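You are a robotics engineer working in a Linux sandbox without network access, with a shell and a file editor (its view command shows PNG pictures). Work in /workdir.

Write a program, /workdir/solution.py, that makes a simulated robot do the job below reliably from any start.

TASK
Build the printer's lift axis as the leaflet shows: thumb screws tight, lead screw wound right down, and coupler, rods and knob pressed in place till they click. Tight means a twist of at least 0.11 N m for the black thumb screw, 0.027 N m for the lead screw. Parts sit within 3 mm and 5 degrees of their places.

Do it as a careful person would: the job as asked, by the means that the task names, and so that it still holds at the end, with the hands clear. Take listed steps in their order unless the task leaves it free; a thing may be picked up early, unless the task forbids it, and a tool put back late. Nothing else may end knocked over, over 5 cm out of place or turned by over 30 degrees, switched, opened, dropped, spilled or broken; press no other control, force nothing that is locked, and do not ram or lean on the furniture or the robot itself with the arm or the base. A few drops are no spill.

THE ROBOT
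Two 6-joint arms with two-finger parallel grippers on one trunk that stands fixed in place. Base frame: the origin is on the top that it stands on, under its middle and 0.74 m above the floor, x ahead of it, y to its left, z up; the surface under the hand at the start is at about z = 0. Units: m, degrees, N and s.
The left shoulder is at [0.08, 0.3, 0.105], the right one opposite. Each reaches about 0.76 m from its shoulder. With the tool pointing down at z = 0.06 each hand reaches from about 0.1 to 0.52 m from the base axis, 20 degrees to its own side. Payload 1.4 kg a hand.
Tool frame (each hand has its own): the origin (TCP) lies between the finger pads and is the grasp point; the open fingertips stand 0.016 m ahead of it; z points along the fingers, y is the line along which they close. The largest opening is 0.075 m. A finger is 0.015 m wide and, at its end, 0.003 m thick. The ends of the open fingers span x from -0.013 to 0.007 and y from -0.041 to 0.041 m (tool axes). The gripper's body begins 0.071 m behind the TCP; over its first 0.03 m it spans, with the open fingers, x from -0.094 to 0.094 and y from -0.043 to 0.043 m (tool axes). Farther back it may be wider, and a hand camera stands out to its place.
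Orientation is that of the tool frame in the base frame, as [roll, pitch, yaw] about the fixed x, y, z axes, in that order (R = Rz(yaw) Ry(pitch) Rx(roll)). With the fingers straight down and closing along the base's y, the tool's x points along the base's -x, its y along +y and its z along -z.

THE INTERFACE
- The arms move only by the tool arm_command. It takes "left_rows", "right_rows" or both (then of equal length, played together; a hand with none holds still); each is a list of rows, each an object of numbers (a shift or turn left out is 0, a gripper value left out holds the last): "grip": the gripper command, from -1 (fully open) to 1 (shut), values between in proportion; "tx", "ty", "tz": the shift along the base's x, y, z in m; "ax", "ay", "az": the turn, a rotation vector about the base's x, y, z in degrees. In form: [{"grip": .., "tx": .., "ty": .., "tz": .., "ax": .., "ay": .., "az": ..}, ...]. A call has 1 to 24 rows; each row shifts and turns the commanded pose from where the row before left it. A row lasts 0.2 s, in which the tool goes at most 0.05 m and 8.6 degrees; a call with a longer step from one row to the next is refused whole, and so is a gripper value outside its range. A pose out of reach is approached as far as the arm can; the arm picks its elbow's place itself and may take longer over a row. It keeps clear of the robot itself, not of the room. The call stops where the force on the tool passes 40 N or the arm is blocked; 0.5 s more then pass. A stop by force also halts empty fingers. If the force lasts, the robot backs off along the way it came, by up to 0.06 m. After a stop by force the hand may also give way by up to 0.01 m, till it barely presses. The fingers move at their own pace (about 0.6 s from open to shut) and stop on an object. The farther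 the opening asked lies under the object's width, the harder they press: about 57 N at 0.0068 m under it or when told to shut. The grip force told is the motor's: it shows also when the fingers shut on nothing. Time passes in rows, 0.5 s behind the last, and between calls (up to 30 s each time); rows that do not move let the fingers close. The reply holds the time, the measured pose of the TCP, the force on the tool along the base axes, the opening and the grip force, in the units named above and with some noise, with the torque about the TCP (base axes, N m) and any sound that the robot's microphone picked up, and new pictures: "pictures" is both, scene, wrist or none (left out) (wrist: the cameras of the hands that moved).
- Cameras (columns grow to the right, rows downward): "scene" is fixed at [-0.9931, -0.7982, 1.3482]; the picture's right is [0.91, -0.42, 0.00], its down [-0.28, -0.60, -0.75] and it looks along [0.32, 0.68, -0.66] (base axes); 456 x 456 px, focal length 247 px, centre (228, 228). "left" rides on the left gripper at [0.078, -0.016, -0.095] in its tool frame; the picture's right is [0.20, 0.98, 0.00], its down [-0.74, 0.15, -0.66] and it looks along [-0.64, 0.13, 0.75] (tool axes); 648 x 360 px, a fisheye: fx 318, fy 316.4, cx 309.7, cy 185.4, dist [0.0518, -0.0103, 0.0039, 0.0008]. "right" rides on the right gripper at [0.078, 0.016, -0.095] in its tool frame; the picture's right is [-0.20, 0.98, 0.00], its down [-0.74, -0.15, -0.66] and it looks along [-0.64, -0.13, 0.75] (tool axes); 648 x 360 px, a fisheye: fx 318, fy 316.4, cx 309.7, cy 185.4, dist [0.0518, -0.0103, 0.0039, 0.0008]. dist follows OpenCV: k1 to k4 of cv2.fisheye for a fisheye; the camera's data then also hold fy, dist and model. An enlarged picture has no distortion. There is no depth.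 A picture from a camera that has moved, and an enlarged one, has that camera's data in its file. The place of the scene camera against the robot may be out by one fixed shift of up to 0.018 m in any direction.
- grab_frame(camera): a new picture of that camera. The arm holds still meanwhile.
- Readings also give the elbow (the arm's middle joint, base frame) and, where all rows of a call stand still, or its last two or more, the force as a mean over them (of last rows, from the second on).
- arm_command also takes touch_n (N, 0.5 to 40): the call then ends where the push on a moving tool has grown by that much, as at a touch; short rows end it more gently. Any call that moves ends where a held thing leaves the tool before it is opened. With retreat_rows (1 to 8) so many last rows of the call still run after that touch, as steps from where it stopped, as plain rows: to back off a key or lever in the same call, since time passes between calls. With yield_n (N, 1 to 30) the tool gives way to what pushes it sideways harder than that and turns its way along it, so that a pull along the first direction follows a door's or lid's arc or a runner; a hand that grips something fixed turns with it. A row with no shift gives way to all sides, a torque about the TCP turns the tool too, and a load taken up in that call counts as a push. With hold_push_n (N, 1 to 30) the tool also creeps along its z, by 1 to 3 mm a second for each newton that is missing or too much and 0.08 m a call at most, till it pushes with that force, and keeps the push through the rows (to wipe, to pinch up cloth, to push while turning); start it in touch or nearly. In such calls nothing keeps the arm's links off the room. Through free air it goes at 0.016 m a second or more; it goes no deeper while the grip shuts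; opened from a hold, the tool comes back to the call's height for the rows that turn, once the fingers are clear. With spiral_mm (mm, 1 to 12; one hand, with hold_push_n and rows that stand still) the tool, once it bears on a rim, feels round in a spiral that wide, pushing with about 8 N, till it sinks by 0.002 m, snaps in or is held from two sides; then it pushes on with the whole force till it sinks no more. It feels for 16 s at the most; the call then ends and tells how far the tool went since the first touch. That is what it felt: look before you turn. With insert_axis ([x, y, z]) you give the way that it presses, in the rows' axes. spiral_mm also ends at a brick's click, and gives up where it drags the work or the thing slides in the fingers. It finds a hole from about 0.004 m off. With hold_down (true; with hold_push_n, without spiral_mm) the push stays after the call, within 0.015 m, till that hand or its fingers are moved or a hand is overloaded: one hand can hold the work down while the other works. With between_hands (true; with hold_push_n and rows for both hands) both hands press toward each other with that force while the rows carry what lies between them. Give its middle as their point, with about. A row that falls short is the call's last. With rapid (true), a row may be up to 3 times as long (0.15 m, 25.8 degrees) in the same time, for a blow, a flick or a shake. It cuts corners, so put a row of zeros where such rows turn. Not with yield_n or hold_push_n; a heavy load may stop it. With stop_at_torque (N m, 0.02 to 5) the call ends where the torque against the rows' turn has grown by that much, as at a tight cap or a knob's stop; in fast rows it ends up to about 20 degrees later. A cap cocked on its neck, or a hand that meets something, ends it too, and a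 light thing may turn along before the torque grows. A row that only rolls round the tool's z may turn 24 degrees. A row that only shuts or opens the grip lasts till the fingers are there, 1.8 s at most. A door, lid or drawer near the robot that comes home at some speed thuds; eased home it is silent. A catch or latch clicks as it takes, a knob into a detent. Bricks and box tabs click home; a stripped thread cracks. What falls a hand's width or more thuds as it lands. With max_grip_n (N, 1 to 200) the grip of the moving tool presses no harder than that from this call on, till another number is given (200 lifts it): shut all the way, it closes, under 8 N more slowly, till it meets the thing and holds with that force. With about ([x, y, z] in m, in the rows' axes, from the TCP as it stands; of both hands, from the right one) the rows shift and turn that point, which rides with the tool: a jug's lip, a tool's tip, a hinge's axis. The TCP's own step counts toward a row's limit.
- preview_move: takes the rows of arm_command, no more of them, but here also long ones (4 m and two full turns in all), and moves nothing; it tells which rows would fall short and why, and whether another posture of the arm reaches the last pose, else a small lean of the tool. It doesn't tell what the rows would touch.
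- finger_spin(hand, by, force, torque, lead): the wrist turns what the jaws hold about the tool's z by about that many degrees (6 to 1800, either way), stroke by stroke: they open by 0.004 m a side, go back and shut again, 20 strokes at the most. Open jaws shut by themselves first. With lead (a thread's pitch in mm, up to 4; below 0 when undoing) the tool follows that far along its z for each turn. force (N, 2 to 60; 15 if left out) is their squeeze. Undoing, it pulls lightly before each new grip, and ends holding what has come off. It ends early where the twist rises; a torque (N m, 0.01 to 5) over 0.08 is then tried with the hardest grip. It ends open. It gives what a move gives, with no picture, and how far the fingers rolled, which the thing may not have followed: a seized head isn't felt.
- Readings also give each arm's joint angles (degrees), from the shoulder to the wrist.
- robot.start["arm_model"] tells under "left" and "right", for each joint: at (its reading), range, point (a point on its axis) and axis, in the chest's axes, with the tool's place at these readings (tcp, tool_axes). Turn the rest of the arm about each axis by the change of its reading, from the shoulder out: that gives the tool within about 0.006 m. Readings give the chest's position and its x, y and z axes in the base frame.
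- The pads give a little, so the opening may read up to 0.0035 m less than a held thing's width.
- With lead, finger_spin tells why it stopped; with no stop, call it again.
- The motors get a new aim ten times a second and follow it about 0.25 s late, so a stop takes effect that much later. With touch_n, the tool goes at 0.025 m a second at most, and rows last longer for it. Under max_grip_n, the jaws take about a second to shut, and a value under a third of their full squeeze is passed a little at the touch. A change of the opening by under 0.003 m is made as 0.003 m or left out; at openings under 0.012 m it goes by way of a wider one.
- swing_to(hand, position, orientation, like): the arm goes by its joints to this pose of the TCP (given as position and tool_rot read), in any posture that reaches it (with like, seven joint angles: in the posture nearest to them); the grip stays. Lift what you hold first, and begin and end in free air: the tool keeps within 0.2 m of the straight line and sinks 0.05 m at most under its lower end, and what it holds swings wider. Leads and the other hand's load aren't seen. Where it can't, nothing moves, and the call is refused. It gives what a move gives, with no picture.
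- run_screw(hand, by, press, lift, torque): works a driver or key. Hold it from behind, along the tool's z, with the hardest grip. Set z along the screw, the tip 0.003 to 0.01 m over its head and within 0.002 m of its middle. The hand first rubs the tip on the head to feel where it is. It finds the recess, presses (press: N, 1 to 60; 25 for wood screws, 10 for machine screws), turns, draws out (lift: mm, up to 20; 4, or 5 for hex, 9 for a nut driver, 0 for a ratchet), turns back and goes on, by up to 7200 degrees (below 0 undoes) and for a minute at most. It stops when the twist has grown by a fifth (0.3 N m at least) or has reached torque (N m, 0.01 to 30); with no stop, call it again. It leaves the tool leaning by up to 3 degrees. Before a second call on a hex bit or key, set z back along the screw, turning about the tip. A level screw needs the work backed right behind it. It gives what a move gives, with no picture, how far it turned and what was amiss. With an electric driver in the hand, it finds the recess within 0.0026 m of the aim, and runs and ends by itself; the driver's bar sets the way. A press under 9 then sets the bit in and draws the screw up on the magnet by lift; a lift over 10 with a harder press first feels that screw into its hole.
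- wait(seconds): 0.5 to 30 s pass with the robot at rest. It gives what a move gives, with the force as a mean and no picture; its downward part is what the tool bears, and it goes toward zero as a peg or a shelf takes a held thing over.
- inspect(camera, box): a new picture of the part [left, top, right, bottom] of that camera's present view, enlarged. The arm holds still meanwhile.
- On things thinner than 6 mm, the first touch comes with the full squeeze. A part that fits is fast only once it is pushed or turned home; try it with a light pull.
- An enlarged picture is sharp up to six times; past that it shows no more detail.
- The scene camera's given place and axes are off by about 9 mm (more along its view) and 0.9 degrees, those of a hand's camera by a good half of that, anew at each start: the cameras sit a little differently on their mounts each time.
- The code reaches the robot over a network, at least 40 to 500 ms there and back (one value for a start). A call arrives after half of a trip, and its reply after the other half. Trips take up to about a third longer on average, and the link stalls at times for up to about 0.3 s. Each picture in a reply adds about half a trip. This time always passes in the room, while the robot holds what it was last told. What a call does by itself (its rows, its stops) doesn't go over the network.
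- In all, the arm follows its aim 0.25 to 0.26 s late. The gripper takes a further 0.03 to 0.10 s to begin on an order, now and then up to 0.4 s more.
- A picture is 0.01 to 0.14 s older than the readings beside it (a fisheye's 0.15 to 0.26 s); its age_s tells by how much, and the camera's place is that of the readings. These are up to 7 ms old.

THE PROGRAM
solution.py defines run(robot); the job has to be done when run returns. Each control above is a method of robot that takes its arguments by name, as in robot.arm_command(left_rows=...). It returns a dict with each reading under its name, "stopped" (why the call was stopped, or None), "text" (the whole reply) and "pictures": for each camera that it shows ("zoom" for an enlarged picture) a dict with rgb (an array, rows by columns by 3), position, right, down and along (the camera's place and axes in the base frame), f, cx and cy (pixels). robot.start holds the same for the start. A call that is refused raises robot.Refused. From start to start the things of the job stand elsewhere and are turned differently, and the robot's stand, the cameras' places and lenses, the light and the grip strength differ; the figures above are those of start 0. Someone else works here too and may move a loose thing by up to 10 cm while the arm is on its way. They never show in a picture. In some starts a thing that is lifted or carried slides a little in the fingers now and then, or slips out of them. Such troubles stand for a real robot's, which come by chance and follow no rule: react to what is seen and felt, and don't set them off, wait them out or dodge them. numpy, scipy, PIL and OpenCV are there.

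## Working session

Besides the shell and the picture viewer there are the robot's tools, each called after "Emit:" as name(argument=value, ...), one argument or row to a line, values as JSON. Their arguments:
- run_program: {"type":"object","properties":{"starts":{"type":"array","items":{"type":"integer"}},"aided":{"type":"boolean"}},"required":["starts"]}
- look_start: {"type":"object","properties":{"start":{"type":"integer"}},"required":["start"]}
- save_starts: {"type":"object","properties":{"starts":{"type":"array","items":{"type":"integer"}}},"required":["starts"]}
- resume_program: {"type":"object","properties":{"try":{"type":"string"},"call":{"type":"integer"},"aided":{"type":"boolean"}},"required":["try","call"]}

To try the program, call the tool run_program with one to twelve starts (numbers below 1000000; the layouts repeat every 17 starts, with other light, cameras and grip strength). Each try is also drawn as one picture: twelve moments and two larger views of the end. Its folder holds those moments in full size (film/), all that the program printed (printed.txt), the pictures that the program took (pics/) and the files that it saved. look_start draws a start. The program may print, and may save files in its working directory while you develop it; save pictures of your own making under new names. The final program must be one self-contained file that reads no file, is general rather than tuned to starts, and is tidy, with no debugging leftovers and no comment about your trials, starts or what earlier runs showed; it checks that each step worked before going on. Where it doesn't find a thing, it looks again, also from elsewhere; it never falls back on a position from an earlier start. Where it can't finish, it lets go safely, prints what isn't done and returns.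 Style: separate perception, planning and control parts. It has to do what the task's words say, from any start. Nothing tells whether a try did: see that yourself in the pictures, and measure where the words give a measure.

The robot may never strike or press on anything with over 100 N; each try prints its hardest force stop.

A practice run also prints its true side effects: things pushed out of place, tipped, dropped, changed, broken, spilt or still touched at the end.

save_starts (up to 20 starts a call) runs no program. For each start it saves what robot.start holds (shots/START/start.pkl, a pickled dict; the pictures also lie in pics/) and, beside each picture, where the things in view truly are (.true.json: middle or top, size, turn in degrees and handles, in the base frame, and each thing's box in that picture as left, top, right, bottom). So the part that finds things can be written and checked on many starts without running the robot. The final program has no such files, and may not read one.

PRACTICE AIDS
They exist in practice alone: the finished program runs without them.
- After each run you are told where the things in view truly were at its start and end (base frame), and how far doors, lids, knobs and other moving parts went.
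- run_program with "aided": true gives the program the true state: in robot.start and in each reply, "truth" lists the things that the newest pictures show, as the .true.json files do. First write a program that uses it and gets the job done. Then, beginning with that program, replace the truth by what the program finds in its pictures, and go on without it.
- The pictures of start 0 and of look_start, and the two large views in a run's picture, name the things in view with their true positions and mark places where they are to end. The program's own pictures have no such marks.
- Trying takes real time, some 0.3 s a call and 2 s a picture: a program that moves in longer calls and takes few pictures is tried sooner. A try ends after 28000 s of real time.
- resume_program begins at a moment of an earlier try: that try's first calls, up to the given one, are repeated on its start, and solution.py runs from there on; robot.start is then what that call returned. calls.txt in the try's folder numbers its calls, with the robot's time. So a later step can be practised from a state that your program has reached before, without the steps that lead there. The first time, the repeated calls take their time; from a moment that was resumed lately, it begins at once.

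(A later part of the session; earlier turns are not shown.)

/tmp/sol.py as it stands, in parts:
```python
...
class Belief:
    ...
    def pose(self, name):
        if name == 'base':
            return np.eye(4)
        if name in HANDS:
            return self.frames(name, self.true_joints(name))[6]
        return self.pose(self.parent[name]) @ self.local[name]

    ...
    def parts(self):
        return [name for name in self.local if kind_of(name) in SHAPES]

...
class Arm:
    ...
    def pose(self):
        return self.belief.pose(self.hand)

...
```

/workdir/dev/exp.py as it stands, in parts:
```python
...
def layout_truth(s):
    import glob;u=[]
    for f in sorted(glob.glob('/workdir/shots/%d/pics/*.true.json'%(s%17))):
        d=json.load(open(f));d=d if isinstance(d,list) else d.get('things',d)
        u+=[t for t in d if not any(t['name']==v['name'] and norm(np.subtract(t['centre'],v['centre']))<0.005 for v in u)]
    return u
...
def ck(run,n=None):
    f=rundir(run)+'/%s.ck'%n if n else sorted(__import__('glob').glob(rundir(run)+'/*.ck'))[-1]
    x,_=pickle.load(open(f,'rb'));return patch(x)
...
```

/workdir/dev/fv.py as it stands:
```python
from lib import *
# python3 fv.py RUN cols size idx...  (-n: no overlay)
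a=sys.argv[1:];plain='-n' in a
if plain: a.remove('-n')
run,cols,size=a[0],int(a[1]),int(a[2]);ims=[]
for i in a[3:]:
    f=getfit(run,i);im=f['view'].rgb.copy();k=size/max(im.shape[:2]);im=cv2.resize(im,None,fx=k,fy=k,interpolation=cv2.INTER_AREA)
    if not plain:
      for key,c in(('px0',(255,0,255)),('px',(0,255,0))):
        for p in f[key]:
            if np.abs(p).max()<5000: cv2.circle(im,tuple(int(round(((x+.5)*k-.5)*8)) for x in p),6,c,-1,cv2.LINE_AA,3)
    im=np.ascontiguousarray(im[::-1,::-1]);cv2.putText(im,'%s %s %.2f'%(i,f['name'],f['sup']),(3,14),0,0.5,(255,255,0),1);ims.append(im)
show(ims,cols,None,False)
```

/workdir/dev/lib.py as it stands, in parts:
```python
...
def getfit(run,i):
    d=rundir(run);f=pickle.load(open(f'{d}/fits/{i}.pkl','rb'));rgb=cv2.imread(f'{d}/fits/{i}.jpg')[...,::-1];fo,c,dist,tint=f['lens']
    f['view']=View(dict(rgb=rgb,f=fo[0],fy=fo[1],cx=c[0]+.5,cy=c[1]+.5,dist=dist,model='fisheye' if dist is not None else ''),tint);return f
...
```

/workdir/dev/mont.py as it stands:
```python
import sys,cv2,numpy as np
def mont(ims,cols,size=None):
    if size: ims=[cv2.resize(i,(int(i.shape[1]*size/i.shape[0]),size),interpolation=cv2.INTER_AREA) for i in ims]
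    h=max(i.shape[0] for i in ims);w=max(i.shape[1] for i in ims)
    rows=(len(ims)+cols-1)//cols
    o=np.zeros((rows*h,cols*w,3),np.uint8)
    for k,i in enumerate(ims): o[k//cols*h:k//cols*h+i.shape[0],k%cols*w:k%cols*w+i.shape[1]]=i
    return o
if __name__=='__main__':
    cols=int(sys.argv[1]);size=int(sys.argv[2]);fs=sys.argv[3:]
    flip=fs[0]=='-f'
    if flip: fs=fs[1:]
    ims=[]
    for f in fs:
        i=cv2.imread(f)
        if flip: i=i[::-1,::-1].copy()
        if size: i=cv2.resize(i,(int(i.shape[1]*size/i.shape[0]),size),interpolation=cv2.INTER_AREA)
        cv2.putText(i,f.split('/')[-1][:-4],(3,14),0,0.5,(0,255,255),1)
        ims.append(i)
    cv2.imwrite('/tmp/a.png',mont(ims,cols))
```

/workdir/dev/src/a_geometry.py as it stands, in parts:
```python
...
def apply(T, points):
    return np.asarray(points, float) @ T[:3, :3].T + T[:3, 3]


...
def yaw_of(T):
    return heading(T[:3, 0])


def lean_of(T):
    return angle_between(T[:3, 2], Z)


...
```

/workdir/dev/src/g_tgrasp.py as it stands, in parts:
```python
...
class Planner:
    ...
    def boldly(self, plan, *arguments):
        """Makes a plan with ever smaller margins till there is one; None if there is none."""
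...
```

```bash
cd /workdir/dev; cat why.py; cat src/g_plan.py
```

```text
from exp import *
def why(sp,q):
    """the limiting term of Space.clearance for one posture"""
    centres,radii=arm_balls(sp.belief.links(sp.hand,q[None]),sp.on_tool);c=centres[0];count=len(sp.on_tool);nf=len(sp.fingers)
    nm=lambda i:'finger%d'%i if i<nf else 'hand%d'%(i-nf) if i<count else 'arm%d'%(i-count)
    moving=np.r_[:count,count+BELOW_ELBOW:len(radii)];o=[((c[moving,2]-radii[moving]).min(),'table')]
    for k,B in enumerate(sp.blocks):
        d=B.distance(c[moving])-radii[moving];o.append((d.min(),'%s-%s'%(nm(moving[d.argmin()]),'clutter' if isinstance(B,Clutter) else 'trunk%d'%TRUNK.index(B) if B in TRUNK else 'B%s'%(B.pose[:3,3]*1e3).round().astype(int).tolist())))
    o.append((wrist_reach(q)-0.055,'wrist'));co=np.r_[:nf:5,nf:count];own=count+np.arange(BELOW_ELBOW)
    a=cdist(c[co],c[own])-radii[co,None]-radii[own];i,j=np.unravel_index(a.argmin(),a.shape);o.append((a.min(),'self %s-%s'%(nm(co[i]),nm(own[j]))))
    return [(round(g*1e3,1),n) for g,n in sorted(o)[:2]]


# ======================================================================================
# Planning
# ======================================================================================

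class Clutter:
    """All that stands on the table beside the known parts, from its height on each cell of a map."""

    def __init__(self, table):
        self.cell, self.ground = 2 * table.CELL, table.grid[1::2, 1::2] - table.CELL / 2
        self.heights, self.hollows = (cv2.dilate(layer, np.ones((2, 2)))[1::2, 1::2] for layer in table.heights())
        self.low, self.levels = np.r_[self.ground[0, 0], 0.0], np.arange(0, 0.33, self.cell)
        self.extent = (np.r_[self.heights.shape, len(self.levels)] - 1) * self.cell / 2
        self.pose = shift(*self.low + self.extent)
        self.erase(TRUNK, 0.03)

    def erase(self, blocks, margin):
        """Takes the cells under and round known things out of the clutter."""
        ground = np.c_[self.ground.reshape(-1, 2), np.zeros(self.heights.size)]
        self.clear(np.min([block.distance(ground) for block in blocks], 0).reshape(self.heights.shape) < margin)

    def thin(self, table):
        """Takes the cells out of the clutter that a newer map shows bare, and the slivers left beside them."""
        seen, votes = table.level(0.004)
        bare = ((seen > 0.7) & (votes['wood'] > 0.5 * seen))[1::2, 1::2]
        broad = cv2.morphologyEx(((self.heights > 0) & ~bare).astype(np.uint8), cv2.MORPH_OPEN, np.ones((3, 3)))
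        self.clear((broad == 0) & (cv2.dilate((bare & (self.heights > 0)).astype(np.uint8), np.ones((5, 5))) > 0))

    def clear(self, cells):
        self.heights[cells] = 0
        free = (self.heights[..., None] <= self.levels) | (self.levels > 0) & (self.levels < self.hollows[..., None])
        self.field = distance_transform_edt(free) * self.cell - self.cell / 2

    def carve(self, point, radius):
        """Takes a ball out of the clutter."""
        cells = np.moveaxis(np.indices(self.field.shape), 0, -1) * self.cell + self.low
        self.field = np.maximum(self.field, radius - np.linalg.norm(cells - point, axis=-1))

    def distance(self, points):
        return map_coordinates(self.field, ((points - self.low) / self.cell).T, order=1, mode='nearest')


TRUNK = [Block(shift(0, 0, 0.25), (0.042, 0.042, 0.25), True),
         Block(np.eye(4), (0.062, 0.062, 0.015), True),
         *(Block(shift(*shoulder(hand)), (0.044, 0.044, 0.064), True) for hand in HANDS),
         *(Block(shift(*shoulder(hand)), (0.038, 0.102, 0.012)) for hand in HANDS)]
WIDE_BERTH = 0.03
FOOTING = Block(np.eye(4), (0.040, 0.113, 0.081))
BRACKET = Block(shift(0.0134, 0, 0.0326), (0.0284, 0.014, 0.0185))


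def guard_gap(hand, q, balls):
    """How far balls on the tool stay outside the room that the robot's own guard keeps free, at these readings."""
    frames = chain(hand, q)
    centres = arm_balls(frames, balls)[0][:, :len(balls)]
    at_shoulder = (centres - shoulder(hand)).reshape(-1, 3)
    slope = np.abs(at_shoulder) @ [0, 0.539, 0.842] - 0.101
    on_bracket = ((centres - frames[:, 0, None, :3, 3]) @ frames[:, 0, :3, :3]).reshape(-1, 3)
    gap = np.min([np.maximum(FOOTING.distance(at_shoulder), slope), BRACKET.distance(on_bracket) - 0.026,
                  np.linalg.norm(centres[..., :2], axis=-1).ravel() - 0.05], 0)
    return (gap.reshape(len(q), -1) - balls[:, 3]).min(1)


def gaps(centres, radii, blocks):
    """How far each ball is from the table and the blocks, up to a wide berth."""
    points, radius = centres.reshape(-1, 3), np.broadcast_to(radii, centres.shape[:-1]).ravel()
    gap = np.minimum(points[:, 2] - radius, WIDE_BERTH)
    if len(points):
        reach = radius + WIDE_BERTH
        low, high = (points - reach[:, None]).T.copy(), (points + reach[:, None]).T.copy()
        least, most = low.min(1), high.max(1)
        for block in blocks:
            a, b = block.pose[:3, 3] - block.extent, block.pose[:3, 3] + block.extent
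            if (b > least).all() and (a < most).all():
                near = np.flatnonzero((low[2] < b[2]) & (low[0] < b[0]) & (high[0] > a[0])
                                      & (low[1] < b[1]) & (high[1] > a[1]))
                gap[near] = np.minimum(gap[near], block.distance(points[near]) - radius[near])
    return gap.reshape(centres.shape[:-1])


def body_balls(belief, hand, q, opening):
    """Balls of an arm at one or more postures, as the other arm must avoid them."""
    fingers = finger_balls(opening)
    centres, radii = arm_balls(belief.links(hand, q), np.vstack([fingers[-26:], fingers[:20:3], hand_balls(hand)]))
    return centres.reshape(-1, 3), np.broadcast_to(radii, centres.shape[:-1]).ravel()


@functools.cache
def parked_shoulder(hand):
    """Balls of an arm that stay in the other's way also when it is parked."""
    centres, radii = arm_balls(chain(hand, mirrored(hand, PARKED)), np.zeros((0, 4)))
    return centres[:5], radii[:5] - 0.004


class Space:
    """The room as one arm meets it, with its fingers at some opening and perhaps a part in them."""

    def __init__(self, belief, hand, blocks, opening, cargo=None, other=None):
        self.belief, self.hand, self.blocks, self.other = belief, hand, blocks + TRUNK, other or parked_shoulder(OTHER[hand])
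        self.fingers = finger_balls(opening)
        self.on_tool = np.vstack([self.fingers, hand_balls(hand)] + ([] if cargo is None else [cargo]))
        self.bare = len(self.fingers) + len(hand_balls(hand))

    def slack(self, q):
        """Degrees left to the nearest joint limit; negative beyond it."""
        reading = q - self.belief.errors[self.hand][0]
        return np.nan_to_num(np.minimum(reading - LOWEST, HIGHEST - reading).min(-1), nan=-90.0)

    def clearance(self, q):
        """The least gap between the arm and anything else, for each posture. The body needs more."""
        q = np.atleast_2d(q)
        centres, radii = arm_balls(self.belief.links(self.hand, q), self.on_tool)
        count = len(self.on_tool)
        moving = np.r_[:count, count + BELOW_ELBOW:len(radii)]
        gap = gaps(centres[:, moving], radii[moving], self.blocks).min(1)
        gap = np.minimum(gap, wrist_reach(q) - 0.055)
        coarse = np.r_[:6, 8:len(self.fingers) - 4:3, len(self.fingers) - 4:count]
        own = count + np.arange(BELOW_ELBOW)
        apart = np.linalg.norm(centres[:, coarse, None] - centres[:, None, own], axis=-1)
        gap = np.minimum(gap, (apart - radii[coarse, None] - radii[own]).min((1, 2)) - 0.006)
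        close = np.flatnonzero(np.minimum(*(np.linalg.norm(centres[:, 0, :2] - axis, axis=1) for axis in (0, shoulder(self.hand)[:2]))) < 0.26)
        if len(close):
            guarded = guard_gap(self.hand, q[close] - self.belief.errors[self.hand][0], self.on_tool[coarse[coarse < self.bare]])
            gap[close] = np.minimum(gap[close], guarded - self.belief.shyness)
        mine = np.r_[coarse, count + BELOW_ELBOW - 2:len(radii)]
        apart = cdist(centres[:, mine].reshape(-1, 3), self.other[0]) - self.other[1]
        return np.minimum(gap, (apart.min(1).reshape(len(q), -1) - radii[mine]).min(1) - 0.02 - self.belief.shyness)

    def ill_luck(self, q):
        """A cost for postures like those at which something has just gone wrong."""
        away = np.linalg.norm((q[:, None] - np.reshape(self.belief.unlucky[self.hand], (-1, 6))) * JOINT_SWEEP, axis=-1)
        return 0.8 * np.exp(-(away / 0.07) ** 2).sum(1)

    def postures(self, poses, least_slack=2.0):
        """Joint angles and clearance for tool poses; the clearance is -1 out of reach."""
        q = self.belief.solve(self.hand, poses)
        gap = np.full(q.shape[:-1], -1.0)
        reachable = self.slack(q) >= least_slack
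        if reachable.any():
            chosen = q[reachable]
            gap[reachable] = np.concatenate([self.clearance(chosen[i:i + 120]) for i in range(0, len(chosen), 120)])
        return q, gap

    def route(self, start, goal, berth=0.018):
        """Postures that lead from start to goal in straight legs of the joints, or None.

        The way keeps a berth from all things, but near its ends only as much as these have. Where none
        is soon found, the legs that the arm has lately come by count as short."""
        rng, nodes = np.random.default_rng(0), np.array([start, goal])
        at_ends, blocked, free, trodden = self.clearance(nodes) - 0.002, set(), set(), ()

        def clear(q):
            away = cdist(q * JOINT_SWEEP, np.array([start, goal]) * JOINT_SWEEP)
            needed = (at_ends + np.maximum(0, 0.2 * away - 0.008)).min(1)
            return self.clearance(q) >= np.minimum(berth, needed)

        for count in (0, 30, 90, 200):
            stones = self.stepping_stones(start, goal, count, rng)
            nodes = np.vstack([nodes, stones[clear(stones)]]) if len(stones) else nodes
            if count == 90:
                trodden = len(nodes) + np.arange(len(self.belief.trodden[self.hand]))
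                nodes = np.vstack([nodes, *self.belief.trodden[self.hand]])
            apart = cdist(nodes * JOINT_SWEEP, nodes * JOINT_SWEEP) + 0.03
            lengths = apart.copy()
            for a, b in zip(trodden, trodden[1:]):
                lengths[a, b] = lengths[b, a] = 0.1 * apart[a, b]
            for a, b in blocked:
                lengths[a, b] = lengths[b, a] = 0
            for _ in range(200):
                before, way = dijkstra(lengths, indices=1, return_predecessors=True)[1], [0]
                if before[0] < 0:
                    break
                while way[-1] != 1:
                    way.append(before[way[-1]])
                for a, b in zip(way, way[1:]):
                    if (a, b) not in free and not clear(np.linspace(nodes[a], nodes[b], int(apart[a, b] / 0.012))).all():
                        blocked.add((a, b))
                        lengths[a, b] = lengths[b, a] = 0
                        break
                    free.add((a, b))
                else:
                    return nodes[way[1:]]
        return None

    def stepping_stones(self, start, goal, count, rng):
        """Postures between two others and above them, some a little way from either, and some with the arm folded."""
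        if not count:
            return np.zeros((0, 6))
        share = np.clip(rng.uniform(-0.4, 1.4, (count, 1)), 0, 1)
        lifted = rng.uniform([-25, -50, -40, -45, -20, -25], [25, 5, 25, 20, 20, 25], (count, 6))
        q = start + share * (goal - start) + lifted * rng.uniform(0.2, 1.2, (count, 1))
        swings = rng.uniform(min(start[0], goal[0]) - 30, max(start[0], goal[0]) + 30, count // 3)
        q[:len(swings), 0] = swings
        folded = [np.r_[a[0], b[1:]] for a in (start, goal) for b in (start, goal, PARKED, RAISED) if a is not b]
        near = []
        for T in self.belief.frames(self.hand, np.array([start, goal]))[:, 6]:
            near += [moved(T, rise * Z) for rise in (0.03, 0.06, 0.1) if count < 50]
            for back, aside, tilt in rng.uniform([0, -0.08, -25], [0.08, 0.03, 25], (count // 6, 3)):
                near.append(T @ shift(aside, 0, -back) @ turn(Y, tilt))
        q = np.vstack([q, folded, self.belief.solve(self.hand, np.array(near))])
        return q[self.slack(q) > 2]


PARKED, RAISED = np.array([42.0, -26, 100, 78, 0, 0]), np.array([0.0, -20, 75, 60, 0, 0])
JOINT_SWEEP = np.radians([0.35, 0.4, 0.38, 0.27, 0.2, 0.14])


def viewing_poses(mount, target, distances, elevations, rolls, asides):
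    """Tool poses whose camera sees the target from these places, past the fingertips and so many degrees aside."""
    grids = np.meshgrid(distances, elevations, np.arange(0, 360, 12), rolls, (8, 17), asides)
    d, elevation, azimuth, roll, past, aside = (grid.ravel() for grid in grids)
    sight = Rotation.from_euler('ZYX', np.c_[azimuth, elevation, roll], degrees=True)
    axis = sight * Rotation.from_euler('YZ', np.c_[-past, aside], degrees=True)
    camera = np.tile(np.eye(4), (len(d), 1, 1))
    camera[:, :3, :3] = axis.as_matrix() @ np.c_[Y, Z, X]
    camera[:, :3, 3] = target - d[:, None] * sight.apply(X)
    return camera @ inverse(mount)
```

```bash
cd /workdir/dev; grep -h "move name=carriage" ../runs/*_start15/log.txt ../runs/*_start100/log.txt 2>/dev/null| cut -c1-160; python3 - <<'E'
from exp import *
x=ck('063_start134','1084');b=x.belief
for n in b.parts():
    if b.parent[n]=='base': print(n,b.pose(n)[:3,3].round(3),round(yaw_of(b.pose(n))),round(lean_of(b.pose(n))))
print([ (t['name'],t['centre'],t['yaw']) for t in layout_truth(134) if 'carri' in t['name']])
print(b.errors, b.shyness)
E
```

```text
[913 1630] move name=carriage hand=left cost=5.2572 tilt=32.0 pinch=[0.022 0.    0.01 ] relay=False
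[922 1642] move name=carriage hand=right cost=5.5584 tilt=20.0 pinch=[0.04 0.   0.01] relay=False
[929 1659] move name=carriage hand=right cost=6.2115 tilt=20.0 pinch=[0.04 0.   0.01] relay=False
[933 1663] move name=carriage hand=left cost=6.5959 tilt=32.0 pinch=[-0.022  0.     0.01 ] relay=False
[941 1681] move name=carriage hand=right cost=6.791 tilt=20.0 pinch=[0.04 0.   0.01] relay=False
[948 1698] move name=carriage hand=right cost=7.6593 tilt=20.0 pinch=[0.04 0.   0.01] relay=False
[952 1702] move name=carriage hand=right cost=8.5361 tilt=20.0 pinch=[0.04 0.   0.01] relay=False
[956 1706] move name=carriage hand=right cost=5.0361 tilt=0.0 pinch=[0.     0.     0.0092] relay=[0.295, -0.195, 0.0]
[961 1719] move name=carriage hand=right cost=5.8883 tilt=0.0 pinch=[0.     0.     0.0092] relay=[0.295, -0.195, 0.0]
[965 1730] move name=carriage hand=right cost=6.7427 tilt=0.0 pinch=[0.     0.     0.0092] relay=[0.295, -0.195, 0.0]
[969 1741] move name=carriage hand=left cost=6.8339 tilt=20.0 pinch=[-0.04  0.    0.01] relay=[0.325, -0.09, 0.0]
[977 1766] move name=carriage hand=right cost=7.6281 tilt=0.0 pinch=[0.     0.     0.0092] relay=[0.295, -0.195, 0.0]
[984 1790] move name=carriage hand=right cost=8.042 tilt=0.0 pinch=[0.     0.     0.0092] relay=[0.295, -0.195, 0.0]
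[988 1802] move name=carriage hand=left cost=8.0772 tilt=20.0 pinch=[-0.04  0.    0.01] relay=[0.325, -0.09, 0.0]
[913 1630] move name=carriage hand=left cost=5.2572 tilt=32.0 pinch=[0.022 0.    0.01 ] relay=False
[922 1642] move name=carriage hand=right cost=5.5652 tilt=20.0 pinch=[0.04 0.   0.01] relay=False
[929 1659] move name=carriage hand=right cost=6.2383 tilt=20.0 pinch=[0.04 0.   0.01] relay=False
[933 1663] move name=carriage hand=left cost=6.59 tilt=32.0 pinch=[-0.022  0.     0.01 ] relay=False
[941 1681] move name=carriage hand=right cost=6.8908 tilt=20.0 pinch=[0.04 0.   0.01] relay=False
[947 1697] move name=carriage hand=right cost=7.6494 tilt=20.0 pinch=[0.04 0.   0.01] relay=False
[913 1630] move name=carriage hand=right cost=5.2554 tilt=0.0 pinch=[0.     0.     0.0092] relay=[0.295, -0.195, 0.0]
[921 1653] move name=carriage hand=right cost=7.3956 tilt=20.0 pinch=[0.04   0.     0.0092] relay=False
[925 1658] move name=carriage hand=right cost=8.4501 tilt=38.0 pinch=[0.04 0.   0.01] relay=[0.205, -0.27, 0.0]
[952 1698] move name=carriage hand=right cost=2.3891 tilt=20.0 pinch=[0.   0.   0.01] relay=False
foot [ 0.189 -0.085 -0.   ] 65 0
stand [ 0.409 -0.227 -0.   ] 89 0
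carriage [ 0.155 -0.256  0.   ] 89 0
top block [ 0.295  0.056 -0.   ] 180 0
knob [0.404 0.232 0.   ] 0 0
bushing 1 [0.375 0.143 0.   ] 0 0
bushing 2 [ 0.396 -0.047 -0.   ] 0 0
[('lift carriage', [0.158, -0.254, 0.01], -89.0)]
{'left': array([[-0.7621, -0.1543,  0.083 , -0.4546,  2.2355, -5.9166],
       [ 0.    ,  0.0464,  0.0291,  0.5291,  1.1618,  0.1891],
       [-0.1497, -0.0114, -0.0239, -0.0103, -0.0623, -0.0514],
       [ 0.0061,  0.0057, -0.0007, -0.0141, -0.0066,  0.003 ]]), 'right': array([[-1.0989, -0.4029, -0.4885, -6.5979, -0.4316, -2.6788],
       [ 0.    ,  0.0803,  0.1427,  0.5247,  0.8311,  0.2128],
       [-0.0778,  0.0392, -0.0339, -0.0273, -0.017 , -0.0327],
       [ 0.0082, -0.0052, -0.0048,  0.0042, -0.0197, -0.002 ]])} 0.012
```

```bash
cd /workdir/dev; grep -h "robot's body\|other arm" ../runs/063_start134/log.txt | cut -c1-330; grep -c "robot's body\|other arm" ../runs/06[03]*/log.txt;  python3 - <<'E'
from exp import *
x=ck('063_start134','1084');b=x.belief
for s in (0.012,0.009,0.006,0.003,0):
    b.shyness=s;t=time.time();m=x.planner.boldly(x.planner.handier,'carriage');print(s,m and (m.hand,m.cost,180-lean_of(m.grasp),apply(m.grasp,PINCH),m.seat is SEATS['carriage']),time.time()-t)
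E
```

```text
[658 980]   reply arm_command {'stop_at_torque': 0.15} None ['left hand out of reach, approached as far as the arm can: row 6 (row 6: the arm would meet the other arm; short by 0.0 m and 5.0 degrees)']
[679 1026]   reply arm_command {'stop_at_torque': 0.15} None ['left hand out of reach, approached as far as the arm can: row 6 (row 6: the arm would meet the other arm; short by 0.0 m and 5.0 degrees)']
[690 1050]   reply arm_command {'stop_at_torque': 0.15} None ['left hand out of reach, approached as far as the arm can: row 5 (row 5: the arm would meet the other arm; short by 0.0 m and 4.0 degrees)']
[699 1070]   reply arm_command {'stop_at_torque': 0.15} None ['left hand out of reach, approached as far as the arm can: row 6 (row 6: the arm would meet the other arm; short by 0.001 m and 7.0 degrees)']
[712 1091]   reply arm_command {'stop_at_torque': 0.15} None ['left hand out of reach, approached as far as the arm can: row 6 (row 6: the arm would meet the other arm; short by 0.0 m and 6.0 degrees)']
../runs/060_start120/log.txt:0
../runs/060_start121/log.txt:0
../runs/060_start122/log.txt:0
../runs/060_start123/log.txt:0
../runs/060_start124/log.txt:0
../runs/060_start125/log.txt:0
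../runs/060_start126/log.txt:0
../runs/060_start127/log.txt:0
../runs/063_start128/log.txt:0
../runs/063_start129/log.txt:0
../runs/063_start130/log.txt:0
../runs/063_start131/log.txt:0
../runs/063_start132/log.txt:0
../runs/063_start133/log.txt:0
../runs/063_start134/log.txt:5
../runs/063_start135/log.txt:0
../runs/063_start136/log.txt:0
0.012 None 1.6797428131103516
0.009 ('right', np.float64(8.884279275456617), 38.0, array([0.04, 0.  , 0.01]), False) 4.003011703491211
0.006 ('right', np.float64(8.643294159829729), 38.0, array([0.04, 0.  , 0.01]), False) 3.9914281368255615
0.003 ('right', np.float64(6.670113858087273), 9.999999999999972, array([0.022 , 0.    , 0.0092]), False) 9.182400941848755
0 ('right', np.float64(5.882920133082851), 0.0, array([0.    , 0.    , 0.0092]), False) 9.206660985946655
```

```bash
cd /workdir/dev; grep -h "reply" ../runs/063_start134/log.txt | grep torque | cut -c1-250 | sed -n '1,3p'; awk '/STEP fit the rod 1/{f=1} f' ../runs/063_start131/log.txt | cut -c1-170 | grep -v "hunt\|roll name" | head -90
```

```text
[658 980]   reply arm_command {'stop_at_torque': 0.15} None ['left hand out of reach, approached as far as the arm can: row 6 (row 6: the arm would meet the other arm; short by 0.0 m and 5.0 degrees)']
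[679 1026]   reply arm_command {'stop_at_torque': 0.15} None ['left hand out of reach, approached as far as the arm can: row 6 (row 6: the arm would meet the other arm; short by 0.0 m and 5.0 degrees)']
[690 1050]   reply arm_command {'stop_at_torque': 0.15} None ['left hand out of reach, approached as far as the arm can: row 5 (row 5: the arm would meet the other arm; short by 0.0 m and 4.0 degrees)']
[627 1317] STEP fit the rod 1 cpu 87 rss 497 foot [0.292, -0.061] -71 | screw 2 [1, 0, 0]/0 | coupler [1, 0, -1]/0
[627 1317] move name=rod 1 hand=right cost=1.2025 tilt=10.0 pinch=[0.    0.    0.108] relay=False
[634 1335] fit#173 right rod 1 sup 0.95 n 130 surprise 1.6  [ 1.6 -0.   0.7 -0.2 -0.2  0.1]
[636 1337] fit#174 right rod 1 sup 0.90 n 148 surprise 0.8  [ 0.1  0.3  0.2  0.  -0.3 -0. ]
[641 1344] gripped name=rod 1 w=0.009 miss=[-0.1  0.4  0.8]
[645 1353] slippage name=rod 1 found=[33, 38, 32, 33, 46, 31, 25, 21, 21, 20, 17, 9, 10, 19, 22, 10, 10, 13, 11, 10, 11, 9, 9, 13, 12, 10]
[646 1353]   reply arm_command {} stopped in row 10 (right hand): the held thing left the tool; the commanded pose is now the measured one []
[646 1357] MISHAP Setback the right arm stopped: stopped in row 10 (right hand): the held thing left the tool; the commanded pose is now the measured one ['fit', 'put', '
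[661 1390] identify name=rod 1 merits=[(0.32, 90, 79), (0.26, 90, -145), (0.25, 90, -53), (0.24, 90, 61)]
[665 1399] identify name=rod 1 merits=[(0.25, 90, -54), (0.22, 90, 64), (0.17, 90, -47), (0.17, 90, -111)]
[670 1411] identify name=rod 1 merits=[(0.13, 90, 97), (0.12, 90, 131), (0.12, 90, 73), (0.12, 90, -47)]
[673 1418] identify name=rod 1 merits=[(0.21, 90, 10), (0.1, 90, 168), (0.1, 90, 112), (0.1, 90, 44)]
[676 1422] identify name=rod 1 merits=[(0.08, 90, 131), (0.08, 90, 86), (0.07, 90, -63), (0.06, 90, 134)]
[679 1429] identify name=rod 1 merits=[(0.15, 90, 64), (0.1, 90, 88), (0.07, 90, 145), (0.07, 90, 1)]
[692 1464] identify name=rod 1 merits=[(0.18, 90, -32), (0.17, 90, 131), (0.16, 90, 70), (0.14, 90, -54)]
[695 1471] identify name=rod 1 merits=[(0.31, 90, -2), (0.17, 90, 23), (0.16, 90, 106), (0.14, 90, 139)]
[697 1471] identify name=rod 1 merits=[(0.25, 90, 20), (0.24, 90, -176), (0.2, 90, 159), (0.2, 90, 7)]
[698 1471] identify name=rod 1 merits=[(0.72, 90, -99), (0.7, 90, 84), (0.2, 90, -46), (0.19, 90, -161)]
[698 1471] fit#175 right rod 1 sup 0.89 n 63 surprise 0.5  [-0.7  1.2 -0.  -0.3  0.5  0. ]
[700 1476] fit#176 right rod 1 sup 0.90 n 61 surprise 0.8  [-1.3  0.   0.1  0.4  0.8  0. ]
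[702 1480] fit#177 right rod 1 sup 0.89 n 61 surprise 0.6  [-0.8  0.6  0.4  0.3  0.4  0. ]
[706 1490] fit#178 right rod 1 sup 0.67 n 154 surprise 4.5  [ 4.  -9.3  2.8 -4.8 -2.2 -0.2]
[707 1490] band low=0.23095417 high=-0.093473434
[709 1496] fit#179 right rod 1 sup 0.64 n 82 surprise 1.9  [ 0.5 -2.7  0.9 -0.3 -0.1 -0.1]
[710 1496] band low=-0.2141881 high=nan
[714 1506] fit#180 right rod 1 sup 0.75 n 83 surprise 1.4  [-0.2  1.5  0.2 -0.3  0.1  0. ]
[715 1506] band low=0.02392292 high=nan
[720 1519] identify name=rod 1 merits=[(0.17, 90, 47), (0.17, 90, 0), (0.08, 90, 119), (0.08, 90, 32)]
[725 1530] identify name=rod 1 merits=[(0.19, 90, 115), (0.11, 90, -68), (0.1, 90, -11), (0.08, 90, -22)]
[730 1540] identify name=rod 1 merits=[(0.43, 90, -180), (0.33, 90, -91), (0.32, 90, -166), (0.28, 90, -123)]
[730 1540] fit#181 right rod 1 sup 0.56 n 148 surprise 1.0  [-0.4  3.5 -4.  -0.1  0.2  0. ]
[732 1542] fit#182 right rod 1 sup 0.52 n 150 surprise 0.4  [-0.4 -0.3  0.1 -0.2  0.2  0. ]
[734 1546] fit#183 right rod 1 sup 0.52 n 150 surprise 0.2  [-0.2  0.   0.2  0.   0.1  0. ]
[736 1549] fit#184 right rod 1 sup 0.51 n 146 surprise 0.8  [-0.3 -0.3 -0.9 -0.1  0.1  0. ]
[737 1549] band low=0.6206584 high=0.00038433075
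[739 1554] fit#185 right rod 1 sup 0.31 n 142 surprise 3.2 BAD [-0.  -3.4  0.7  0.4 -0.4 -0. ]
[740 1554] fit#186 right rod 1 sup 0.33 n 152 surprise 0.5 BAD [-0.2  0.1 -1.4  0.   0.1  0. ]
[740 1554] fit#187 right rod 1 sup 0.32 n 158 surprise 0.6 BAD [-0.2  0.4 -1.7  0.1  0.1  0. ]
[740 1554] fit#188 right rod 1 sup 0.34 n 151 surprise 0.5 BAD [-0.  -0.  -1.5 -0.  -0.   0. ]
[741 1554] fit#189 right rod 1 sup 0.35 n 127 surprise 0.5 BAD [ 0.  -1.5  1.5 -1.2 -0.  -0. ]
[741 1554] fit#190 right rod 1 sup 0.35 n 144 surprise 0.6 BAD [ 0.2 -0.3 -1.8 -0.2 -0.1  0. ]
[741 1554] fit#191 right rod 1 sup 0.33 n 142 surprise 0.1 BAD [-0.1  0.1  0.   0.   0.1  0. ]
[744 1566] fit#192 right rod 1 sup 0.74 n 100 surprise 1.2  [ 0.2  0.7  0.1  0.3 -0.5  0.1]
[745 1566] band low=0.029112339 high=nan
[748 1570] identify name=rod 1 merits=[(0.58, 90, 179), (0.54, 90, 0), (0.28, 90, -57), (0.27, 90, -27)]
[748 1570] fit#193 right rod 1 sup 0.61 n 135 surprise 1.0  [ 0.7  2.   2.5 -1.2 -0.5  0. ]
[750 1572] fit#194 right rod 1 sup 0.61 n 135 surprise 0.9  [-0.1  0.2  3.3  0.2 -0.1  0. ]
[752 1576] fit#195 right rod 1 sup 0.60 n 135 surprise 0.4  [ 0.  -0.3  2.2 -0.1  0.   0. ]
[754 1579] fit#196 right rod 1 sup 0.74 n 101 surprise 1.6  [ 0.2 -0.5  1.1  0.1 -0.2  0. ]
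[755 1579] band low=0.036803246 high=0.0033097267
[757 1584] fit#197 right rod 1 sup 0.51 n 148 surprise 1.7  [ 0.1  1.3 -0.1 -0.5 -0.   0. ]
[758 1584] band low=0.41597462 high=nan
[760 1589] fit#198 right rod 1 sup 0.05 n 145 surprise 2.2 BAD [-0.7 -2.4 -0.8  0.   0.1 -0. ]
[761 1589] fit#199 right rod 1 sup 0.34 n 159 surprise 0.8 BAD [-0.3  0.4 -2.2  0.1  0.1  0. ]
[761 1589] fit#200 right rod 1 sup 0.05 n 159 surprise 0.7 BAD [ 0.   1.9  0.1 -0.2  0.   0. ]
[761 1589] fit#201 right rod 1 sup 0.35 n 158 surprise 0.7 BAD [-0.1 -0.   2.2 -0.1  0.   0. ]
[762 1589] fit#202 right rod 1 sup 0.51 n 154 surprise 0.3  [-0.1  0.1 -0.9  0.1  0.1  0. ]
[762 1589] fit#203 right rod 1 sup 0.33 n 144 surprise 0.4 BAD [-0.1  0.  -1.2 -0.   0.   0. ]
[762 1589] fit#204 right rod 1 sup 0.35 n 146 surprise 0.3 BAD [-0.2  0.2 -0.1  0.1  0.1  0. ]
[802 1678] identify name=rod 1 merits=[(0.08, 90, -132), (0.07, 90, 153), (0.07, 90, 20), (0.07, 90, -25)]
[807 1687] identify name=rod 1 merits=[(0.14, 90, 171), (0.13, 90, -26), (0.09, 90, 153), (0.06, 90, -13)]
[810 1692] identify name=rod 1 merits=[(0.16, 90, 164), (0.12, 90, 173), (0.12, 90, -17), (0.12, 90, -60)]
[815 1704] identify name=rod 1 merits=[(0.09, 90, 135), (0.08, 90, 3), (0.07, 90, -134), (0.06, 90, -15)]
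[821 1718] identify name=rod 1 merits=[(0.24, 90, -88), (0.23, 90, 90), (0.22, 90, 99), (0.22, 90, 64)]
[824 1724] identify name=rod 1 merits=[(0.27, 90, 90), (0.26, 90, -90), (0.24, 90, -1), (0.2, 90, -63)]
[825 1724] MISHAP Setback the rod 1 is not to be found ['recover', 'refind', 'search', 'scour']
[867 1813] identify name=rod 1 merits=[(0.64, 90, 87), (0.59, 90, -93), (0.58, 90, 85), (0.58, 90, -98)]
[867 1813] fit#205 right rod 1 sup 0.68 n 152 surprise 1.3  [ 0.6  1.8  4.4  0.2 -0.7 -0. ]
[869 1815] fit#206 right rod 1 sup 0.65 n 152 surprise 0.9  [-0.2 -0.2  2.9 -0.1 -0.  -0. ]
[871 1819] fit#207 right rod 1 sup 0.65 n 152 surprise 0.4  [-0.1 -0.2 -0.1 -0.1 -0.  -0. ]
[873 1821] fit#208 right rod 1 sup 0.67 n 153 surprise 1.4  [-0.2 -1.1  1.1  0.2  0.1 -0. ]
[874 1821] band low=0.13494396 high=-0.12425661
[876 1826] fit#209 right rod 1 sup 0.62 n 139 surprise 1.3  [-0.1  2.1  0.6  0.4  0.2  0. ]
[877 1826] band low=nan high=-0.03318119
[881 1837] fit#210 right rod 1 sup 0.67 n 96 surprise 1.7  [ 0.1 -1.9 -1.   0.2 -0.1 -0.1]
[882 1837] band low=-0.088551044 high=nan
[885 1842] identify name=rod 1 merits=[(0.44, 90, 86), (0.42, 90, -94), (0.29, 90, -79), (0.26, 90, 78)]
[885 1842] fit#211 right rod 1 sup 0.50 n 138 surprise 0.8 BAD [-0.2  0.   4.3 -0.1  0.1 -0. ]
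[887 1842] identify name=rod 1 merits=[(0.31, 90, -3), (0.25, 90, 176), (0.23, 90, -18), (0.16, 90, 15)]
[890 1854] identify name=rod 1 merits=[(0.65, 90, 87), (0.56, 90, 89), (0.54, 90, 83), (0.51, 90, -96)]
[890 1854] fit#212 left rod 1 sup 0.72 n 152 surprise 1.1  [ 0.3  2.5  2.3  0.5 -0.7 -0.1]
[892 1856] fit#213 left rod 1 sup 0.67 n 152 surprise 0.7  [-0.6  0.5  2.   0.3  0.2 -0. ]
[894 1860] fit#214 left rod 1 sup 0.66 n 152 surprise 0.8  [ 0.1 -0.1  4.7  0.   0.   0. ]
[896 1862] fit#215 left rod 1 sup 0.66 n 153 surprise 0.7  [ 0.1  0.6  0.5 -0.1 -0.1  0. ]
[897 1862] band low=0.1515708 high=-0.532835
[899 1867] fit#216 left rod 1 sup 0.41 n 156 surprise 1.0 BAD [ 0.   1.3 -0.8  0.7 -0.1 -0. ]
[900 1867] fit#217 left rod 1 sup 0.48 n 155 surprise 0.3 BAD [ 0.1  0.  -1.  -0.  -0.1  0. ]
[900 1867] fit#218 left rod 1 sup 0.48 n 155 surprise 0.3 BAD [ 0.1 -0.2 -0.7 -0.1 -0.1 -0. ]
[900 1867] fit#219 left rod 1 sup 0.48 n 155 surprise 0.3 BAD [ 0.1 -0.1 -0.9 -0.  -0.1 -0. ]
[901 1867] fit#220 left rod 1 sup 0.45 n 156 surprise 0.1 BAD [-0.   0.  -0.1  0.   0.1  0. ]
```

View /workdir/runs/063_start131/film.png

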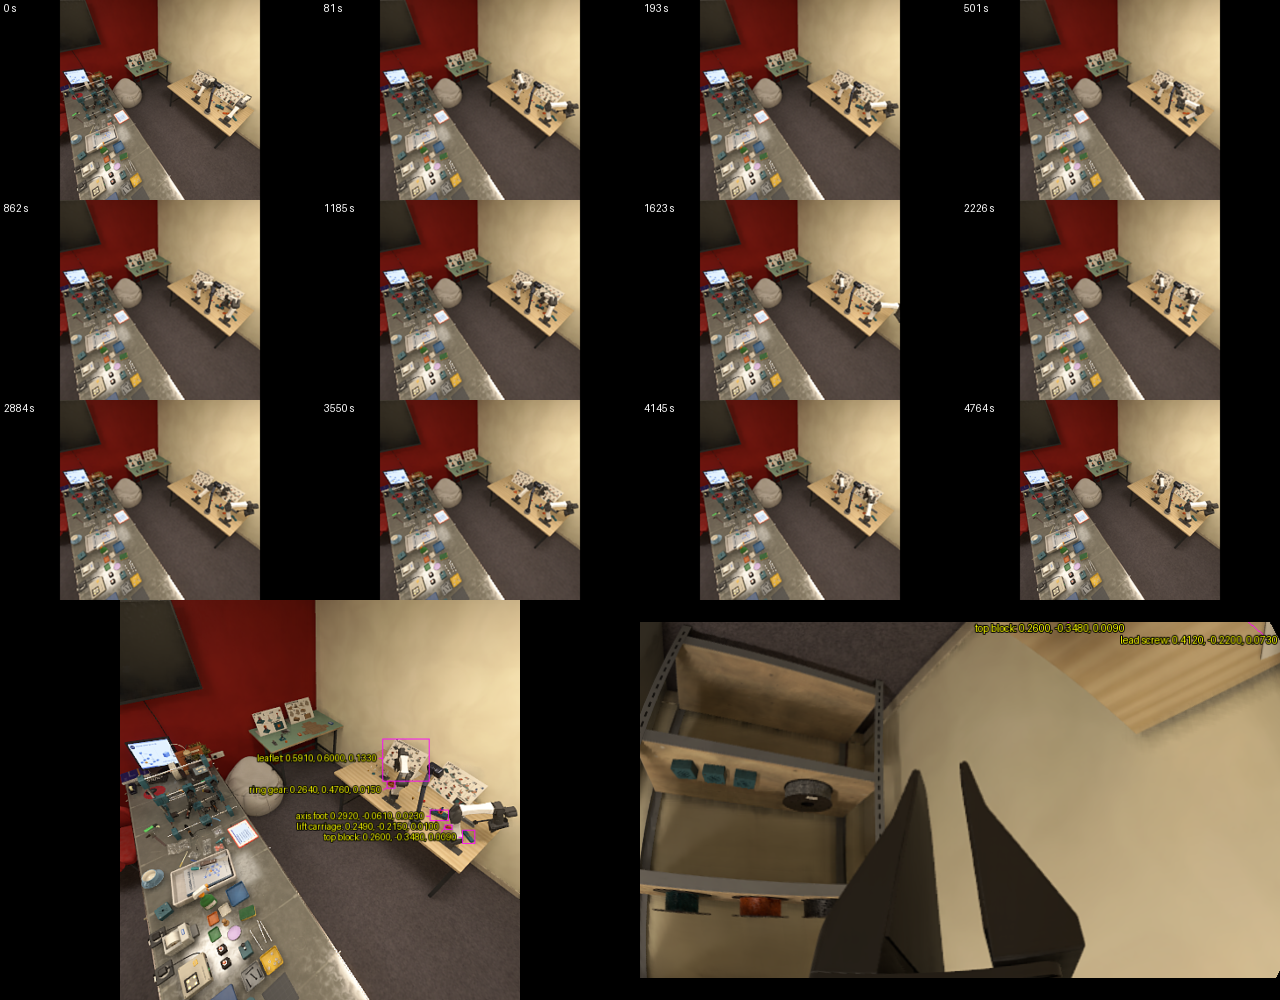

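```bash
cd /workdir/dev; python3 fv.py 063_start131 3 500 175 178 181 192 205 212 -n; grep -n "move name\|gripped\|MISHAP" ../runs/063_start131/log.txt | awk -F'[[ ]' '$2>640' | cut -c1-170 | head -20; python3 - <<'E'
from lib import *
for i in (175,178,181,192,205,212):
    f=getfit('063_start131',i);T=f['cam']@f['pose'];print(i,T[:3,3].round(3),apply(T,[0,0,0.17]).round(3))
E
```

```text
310:[641 1344] gripped name=rod 1 w=0.009 miss=[-0.1  0.4  0.8]
313:[646 1357] MISHAP Setback the right arm stopped: stopped in row 10 (right hand): the held thing left the tool; the commanded pose is now the measured one ['fit', 'put
386:[825 1724] MISHAP Setback the rod 1 is not to be found ['recover', 'refind', 'search', 'scour']
427:[917 1896] MISHAP Setback the rod 1 is not to be found ['recover', 'refind', 'search', 'scour']
493:[1026 2093] MISHAP Setback the rod 1 is not to be found ['recover', 'refind', 'search', 'scour']
527:[1103 2251] move name=rod 1 hand=left cost=9.8639 tilt=70.0 pinch=[0.0047 0.     0.1097] relay=False
535:[1107 2260] MISHAP Setback the rod 1 has moved ['fit', 'fetch', 'take', 'grasp']
536:[1109 2264] move name=rod 1 hand=left cost=11.8529 tilt=90.0 pinch=[0.005 0.    0.135] relay=[0.471, -0.011, 0.005]
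542:[1121 2283] gripped name=rod 1 w=0.0 miss=[-0.1 -0.  -2.9]
543:[1123 2286] MISHAP Missing the rod 1 is not where it was ['fit', 'fetch', 'take', 'grasp', 'close_on']
649:[1292 2588] MISHAP Missing the rod 1 is not where it was ['fit', 'fetch']
739:[1472 2941] MISHAP Setback the rod 1 is not to be found ['recover', 'refind', 'search', 'scour']
854:[1635 3217] MISHAP Setback the rod 1 is not to be found ['recover', 'refind', 'search', 'scour']
889:[1727 3376] move name=rod 1 hand=right cost=11.7399 tilt=80.0 pinch=[0.0049 0.     0.1259] relay=[0.175, 0.184, 0.005]
895:[1744 3410] gripped name=rod 1 w=0.0 miss=[-0.4  4.1  1.7]
896:[1746 3413] MISHAP Missing the rod 1 is not where it was ['fit', 'fetch', 'take', 'grasp', 'close_on']
1051:[2055 3950] MISHAP Setback the rod 1 is not to be found ['recover', 'refind', 'search', 'scour']
1146:[2195 4192] MISHAP Setback the rod 1 is not to be found ['recover', 'refind', 'search', 'scour']
1225:[2347 4458] MISHAP Setback the rod 1 is not to be found ['recover', 'refind', 'search', 'scour']
1343:[2514 4748] MISHAP Setback the rod 1 is not to be found ['recover', 'refind', 'search', 'scour']
175 [0.523 0.023 0.006] [ 0.498 -0.145  0.004]
178 [0.514 0.022 0.003] [ 0.501 -0.148  0.005]
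181 [ 0.421 -0.481  0.005] [ 0.251 -0.481  0.005]
192 [ 0.421 -0.481  0.006] [ 0.251 -0.481  0.005]
205 [ 0.497 -0.2    0.004] [ 0.506 -0.03   0.007]
212 [0.512 0.013 0.005] [0.521 0.183 0.007]
```

View /tmp/a.png

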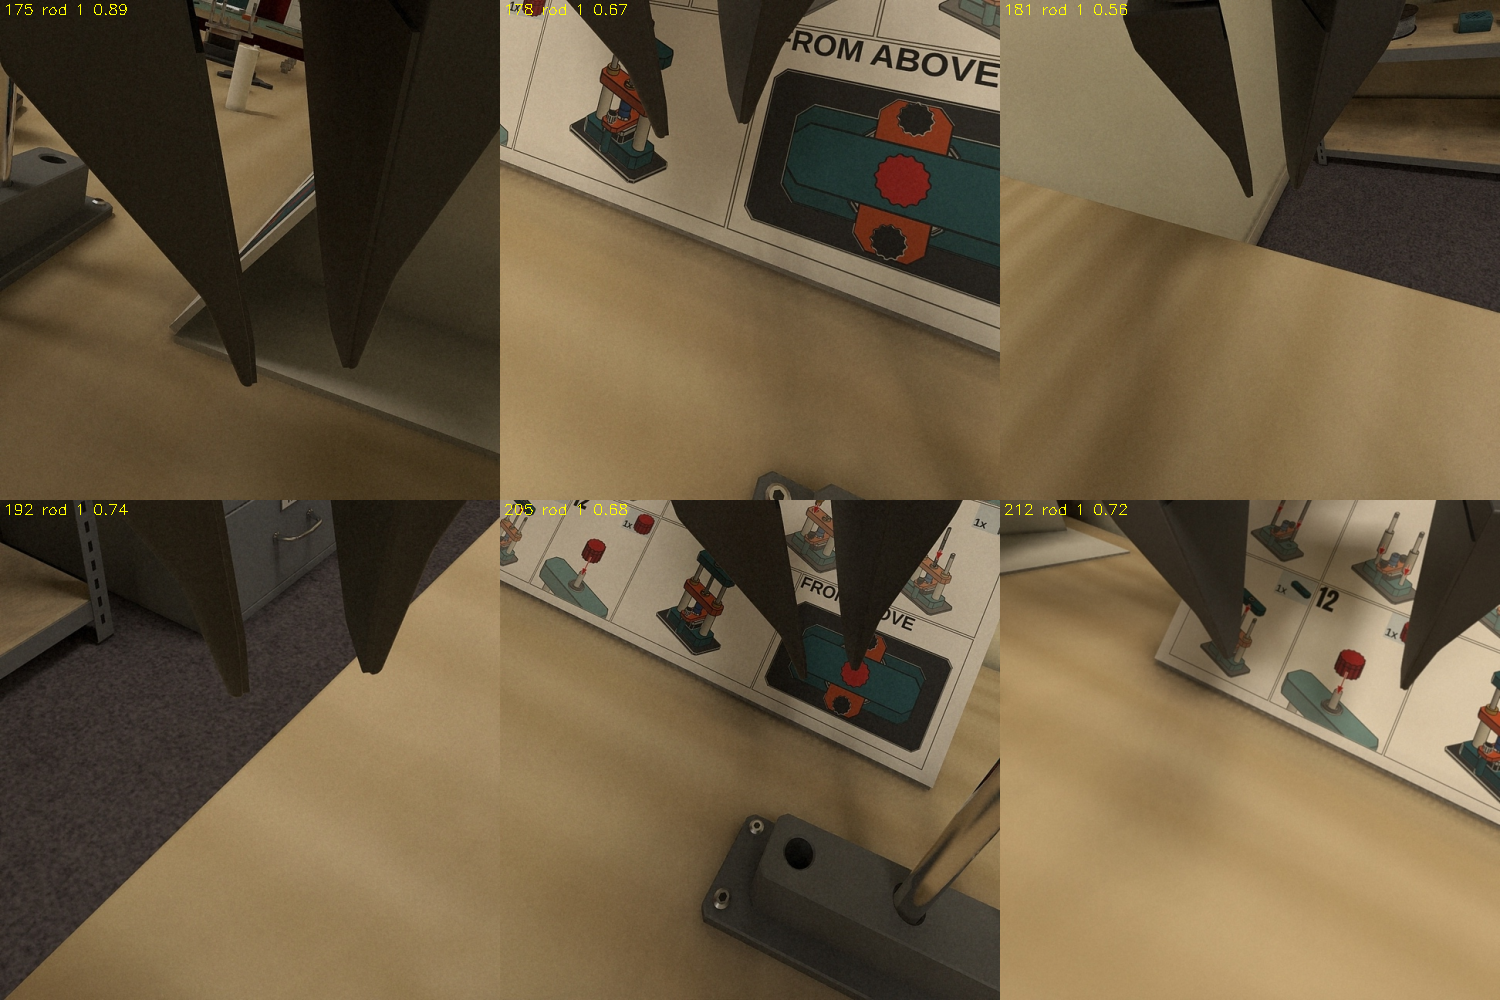

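```bash
cd /workdir/dev; ls ../runs/063_start131/pics | awk -F_ '$1>=644 && $1<=700' | grep png | grep -v zoom | tr '\n' ' '; python3 - <<'E'
from lib import *
import glob
fs=[f for f in sorted(glob.glob('/workdir/runs/063_start131/pics/*.png')) if 'zoom' not in f and 644<=int(f.split('/')[-1].split('_')[0])<=692]
print(len(fs))
cv2.imwrite('/tmp/a.png',mont([cv2.imread(f)[::-1,::-1].copy() for f in fs[:9]],3,None))
E
```

```text
0Traceback (most recent call last):
  File "<stdin>", line 5, in <module>
  File "/workdir/dev/mont.py", line 4, in mont
    h=max(i.shape[0] for i in ims);w=max(i.shape[1] for i in ims)
ValueError: max() iterable argument is empty
```

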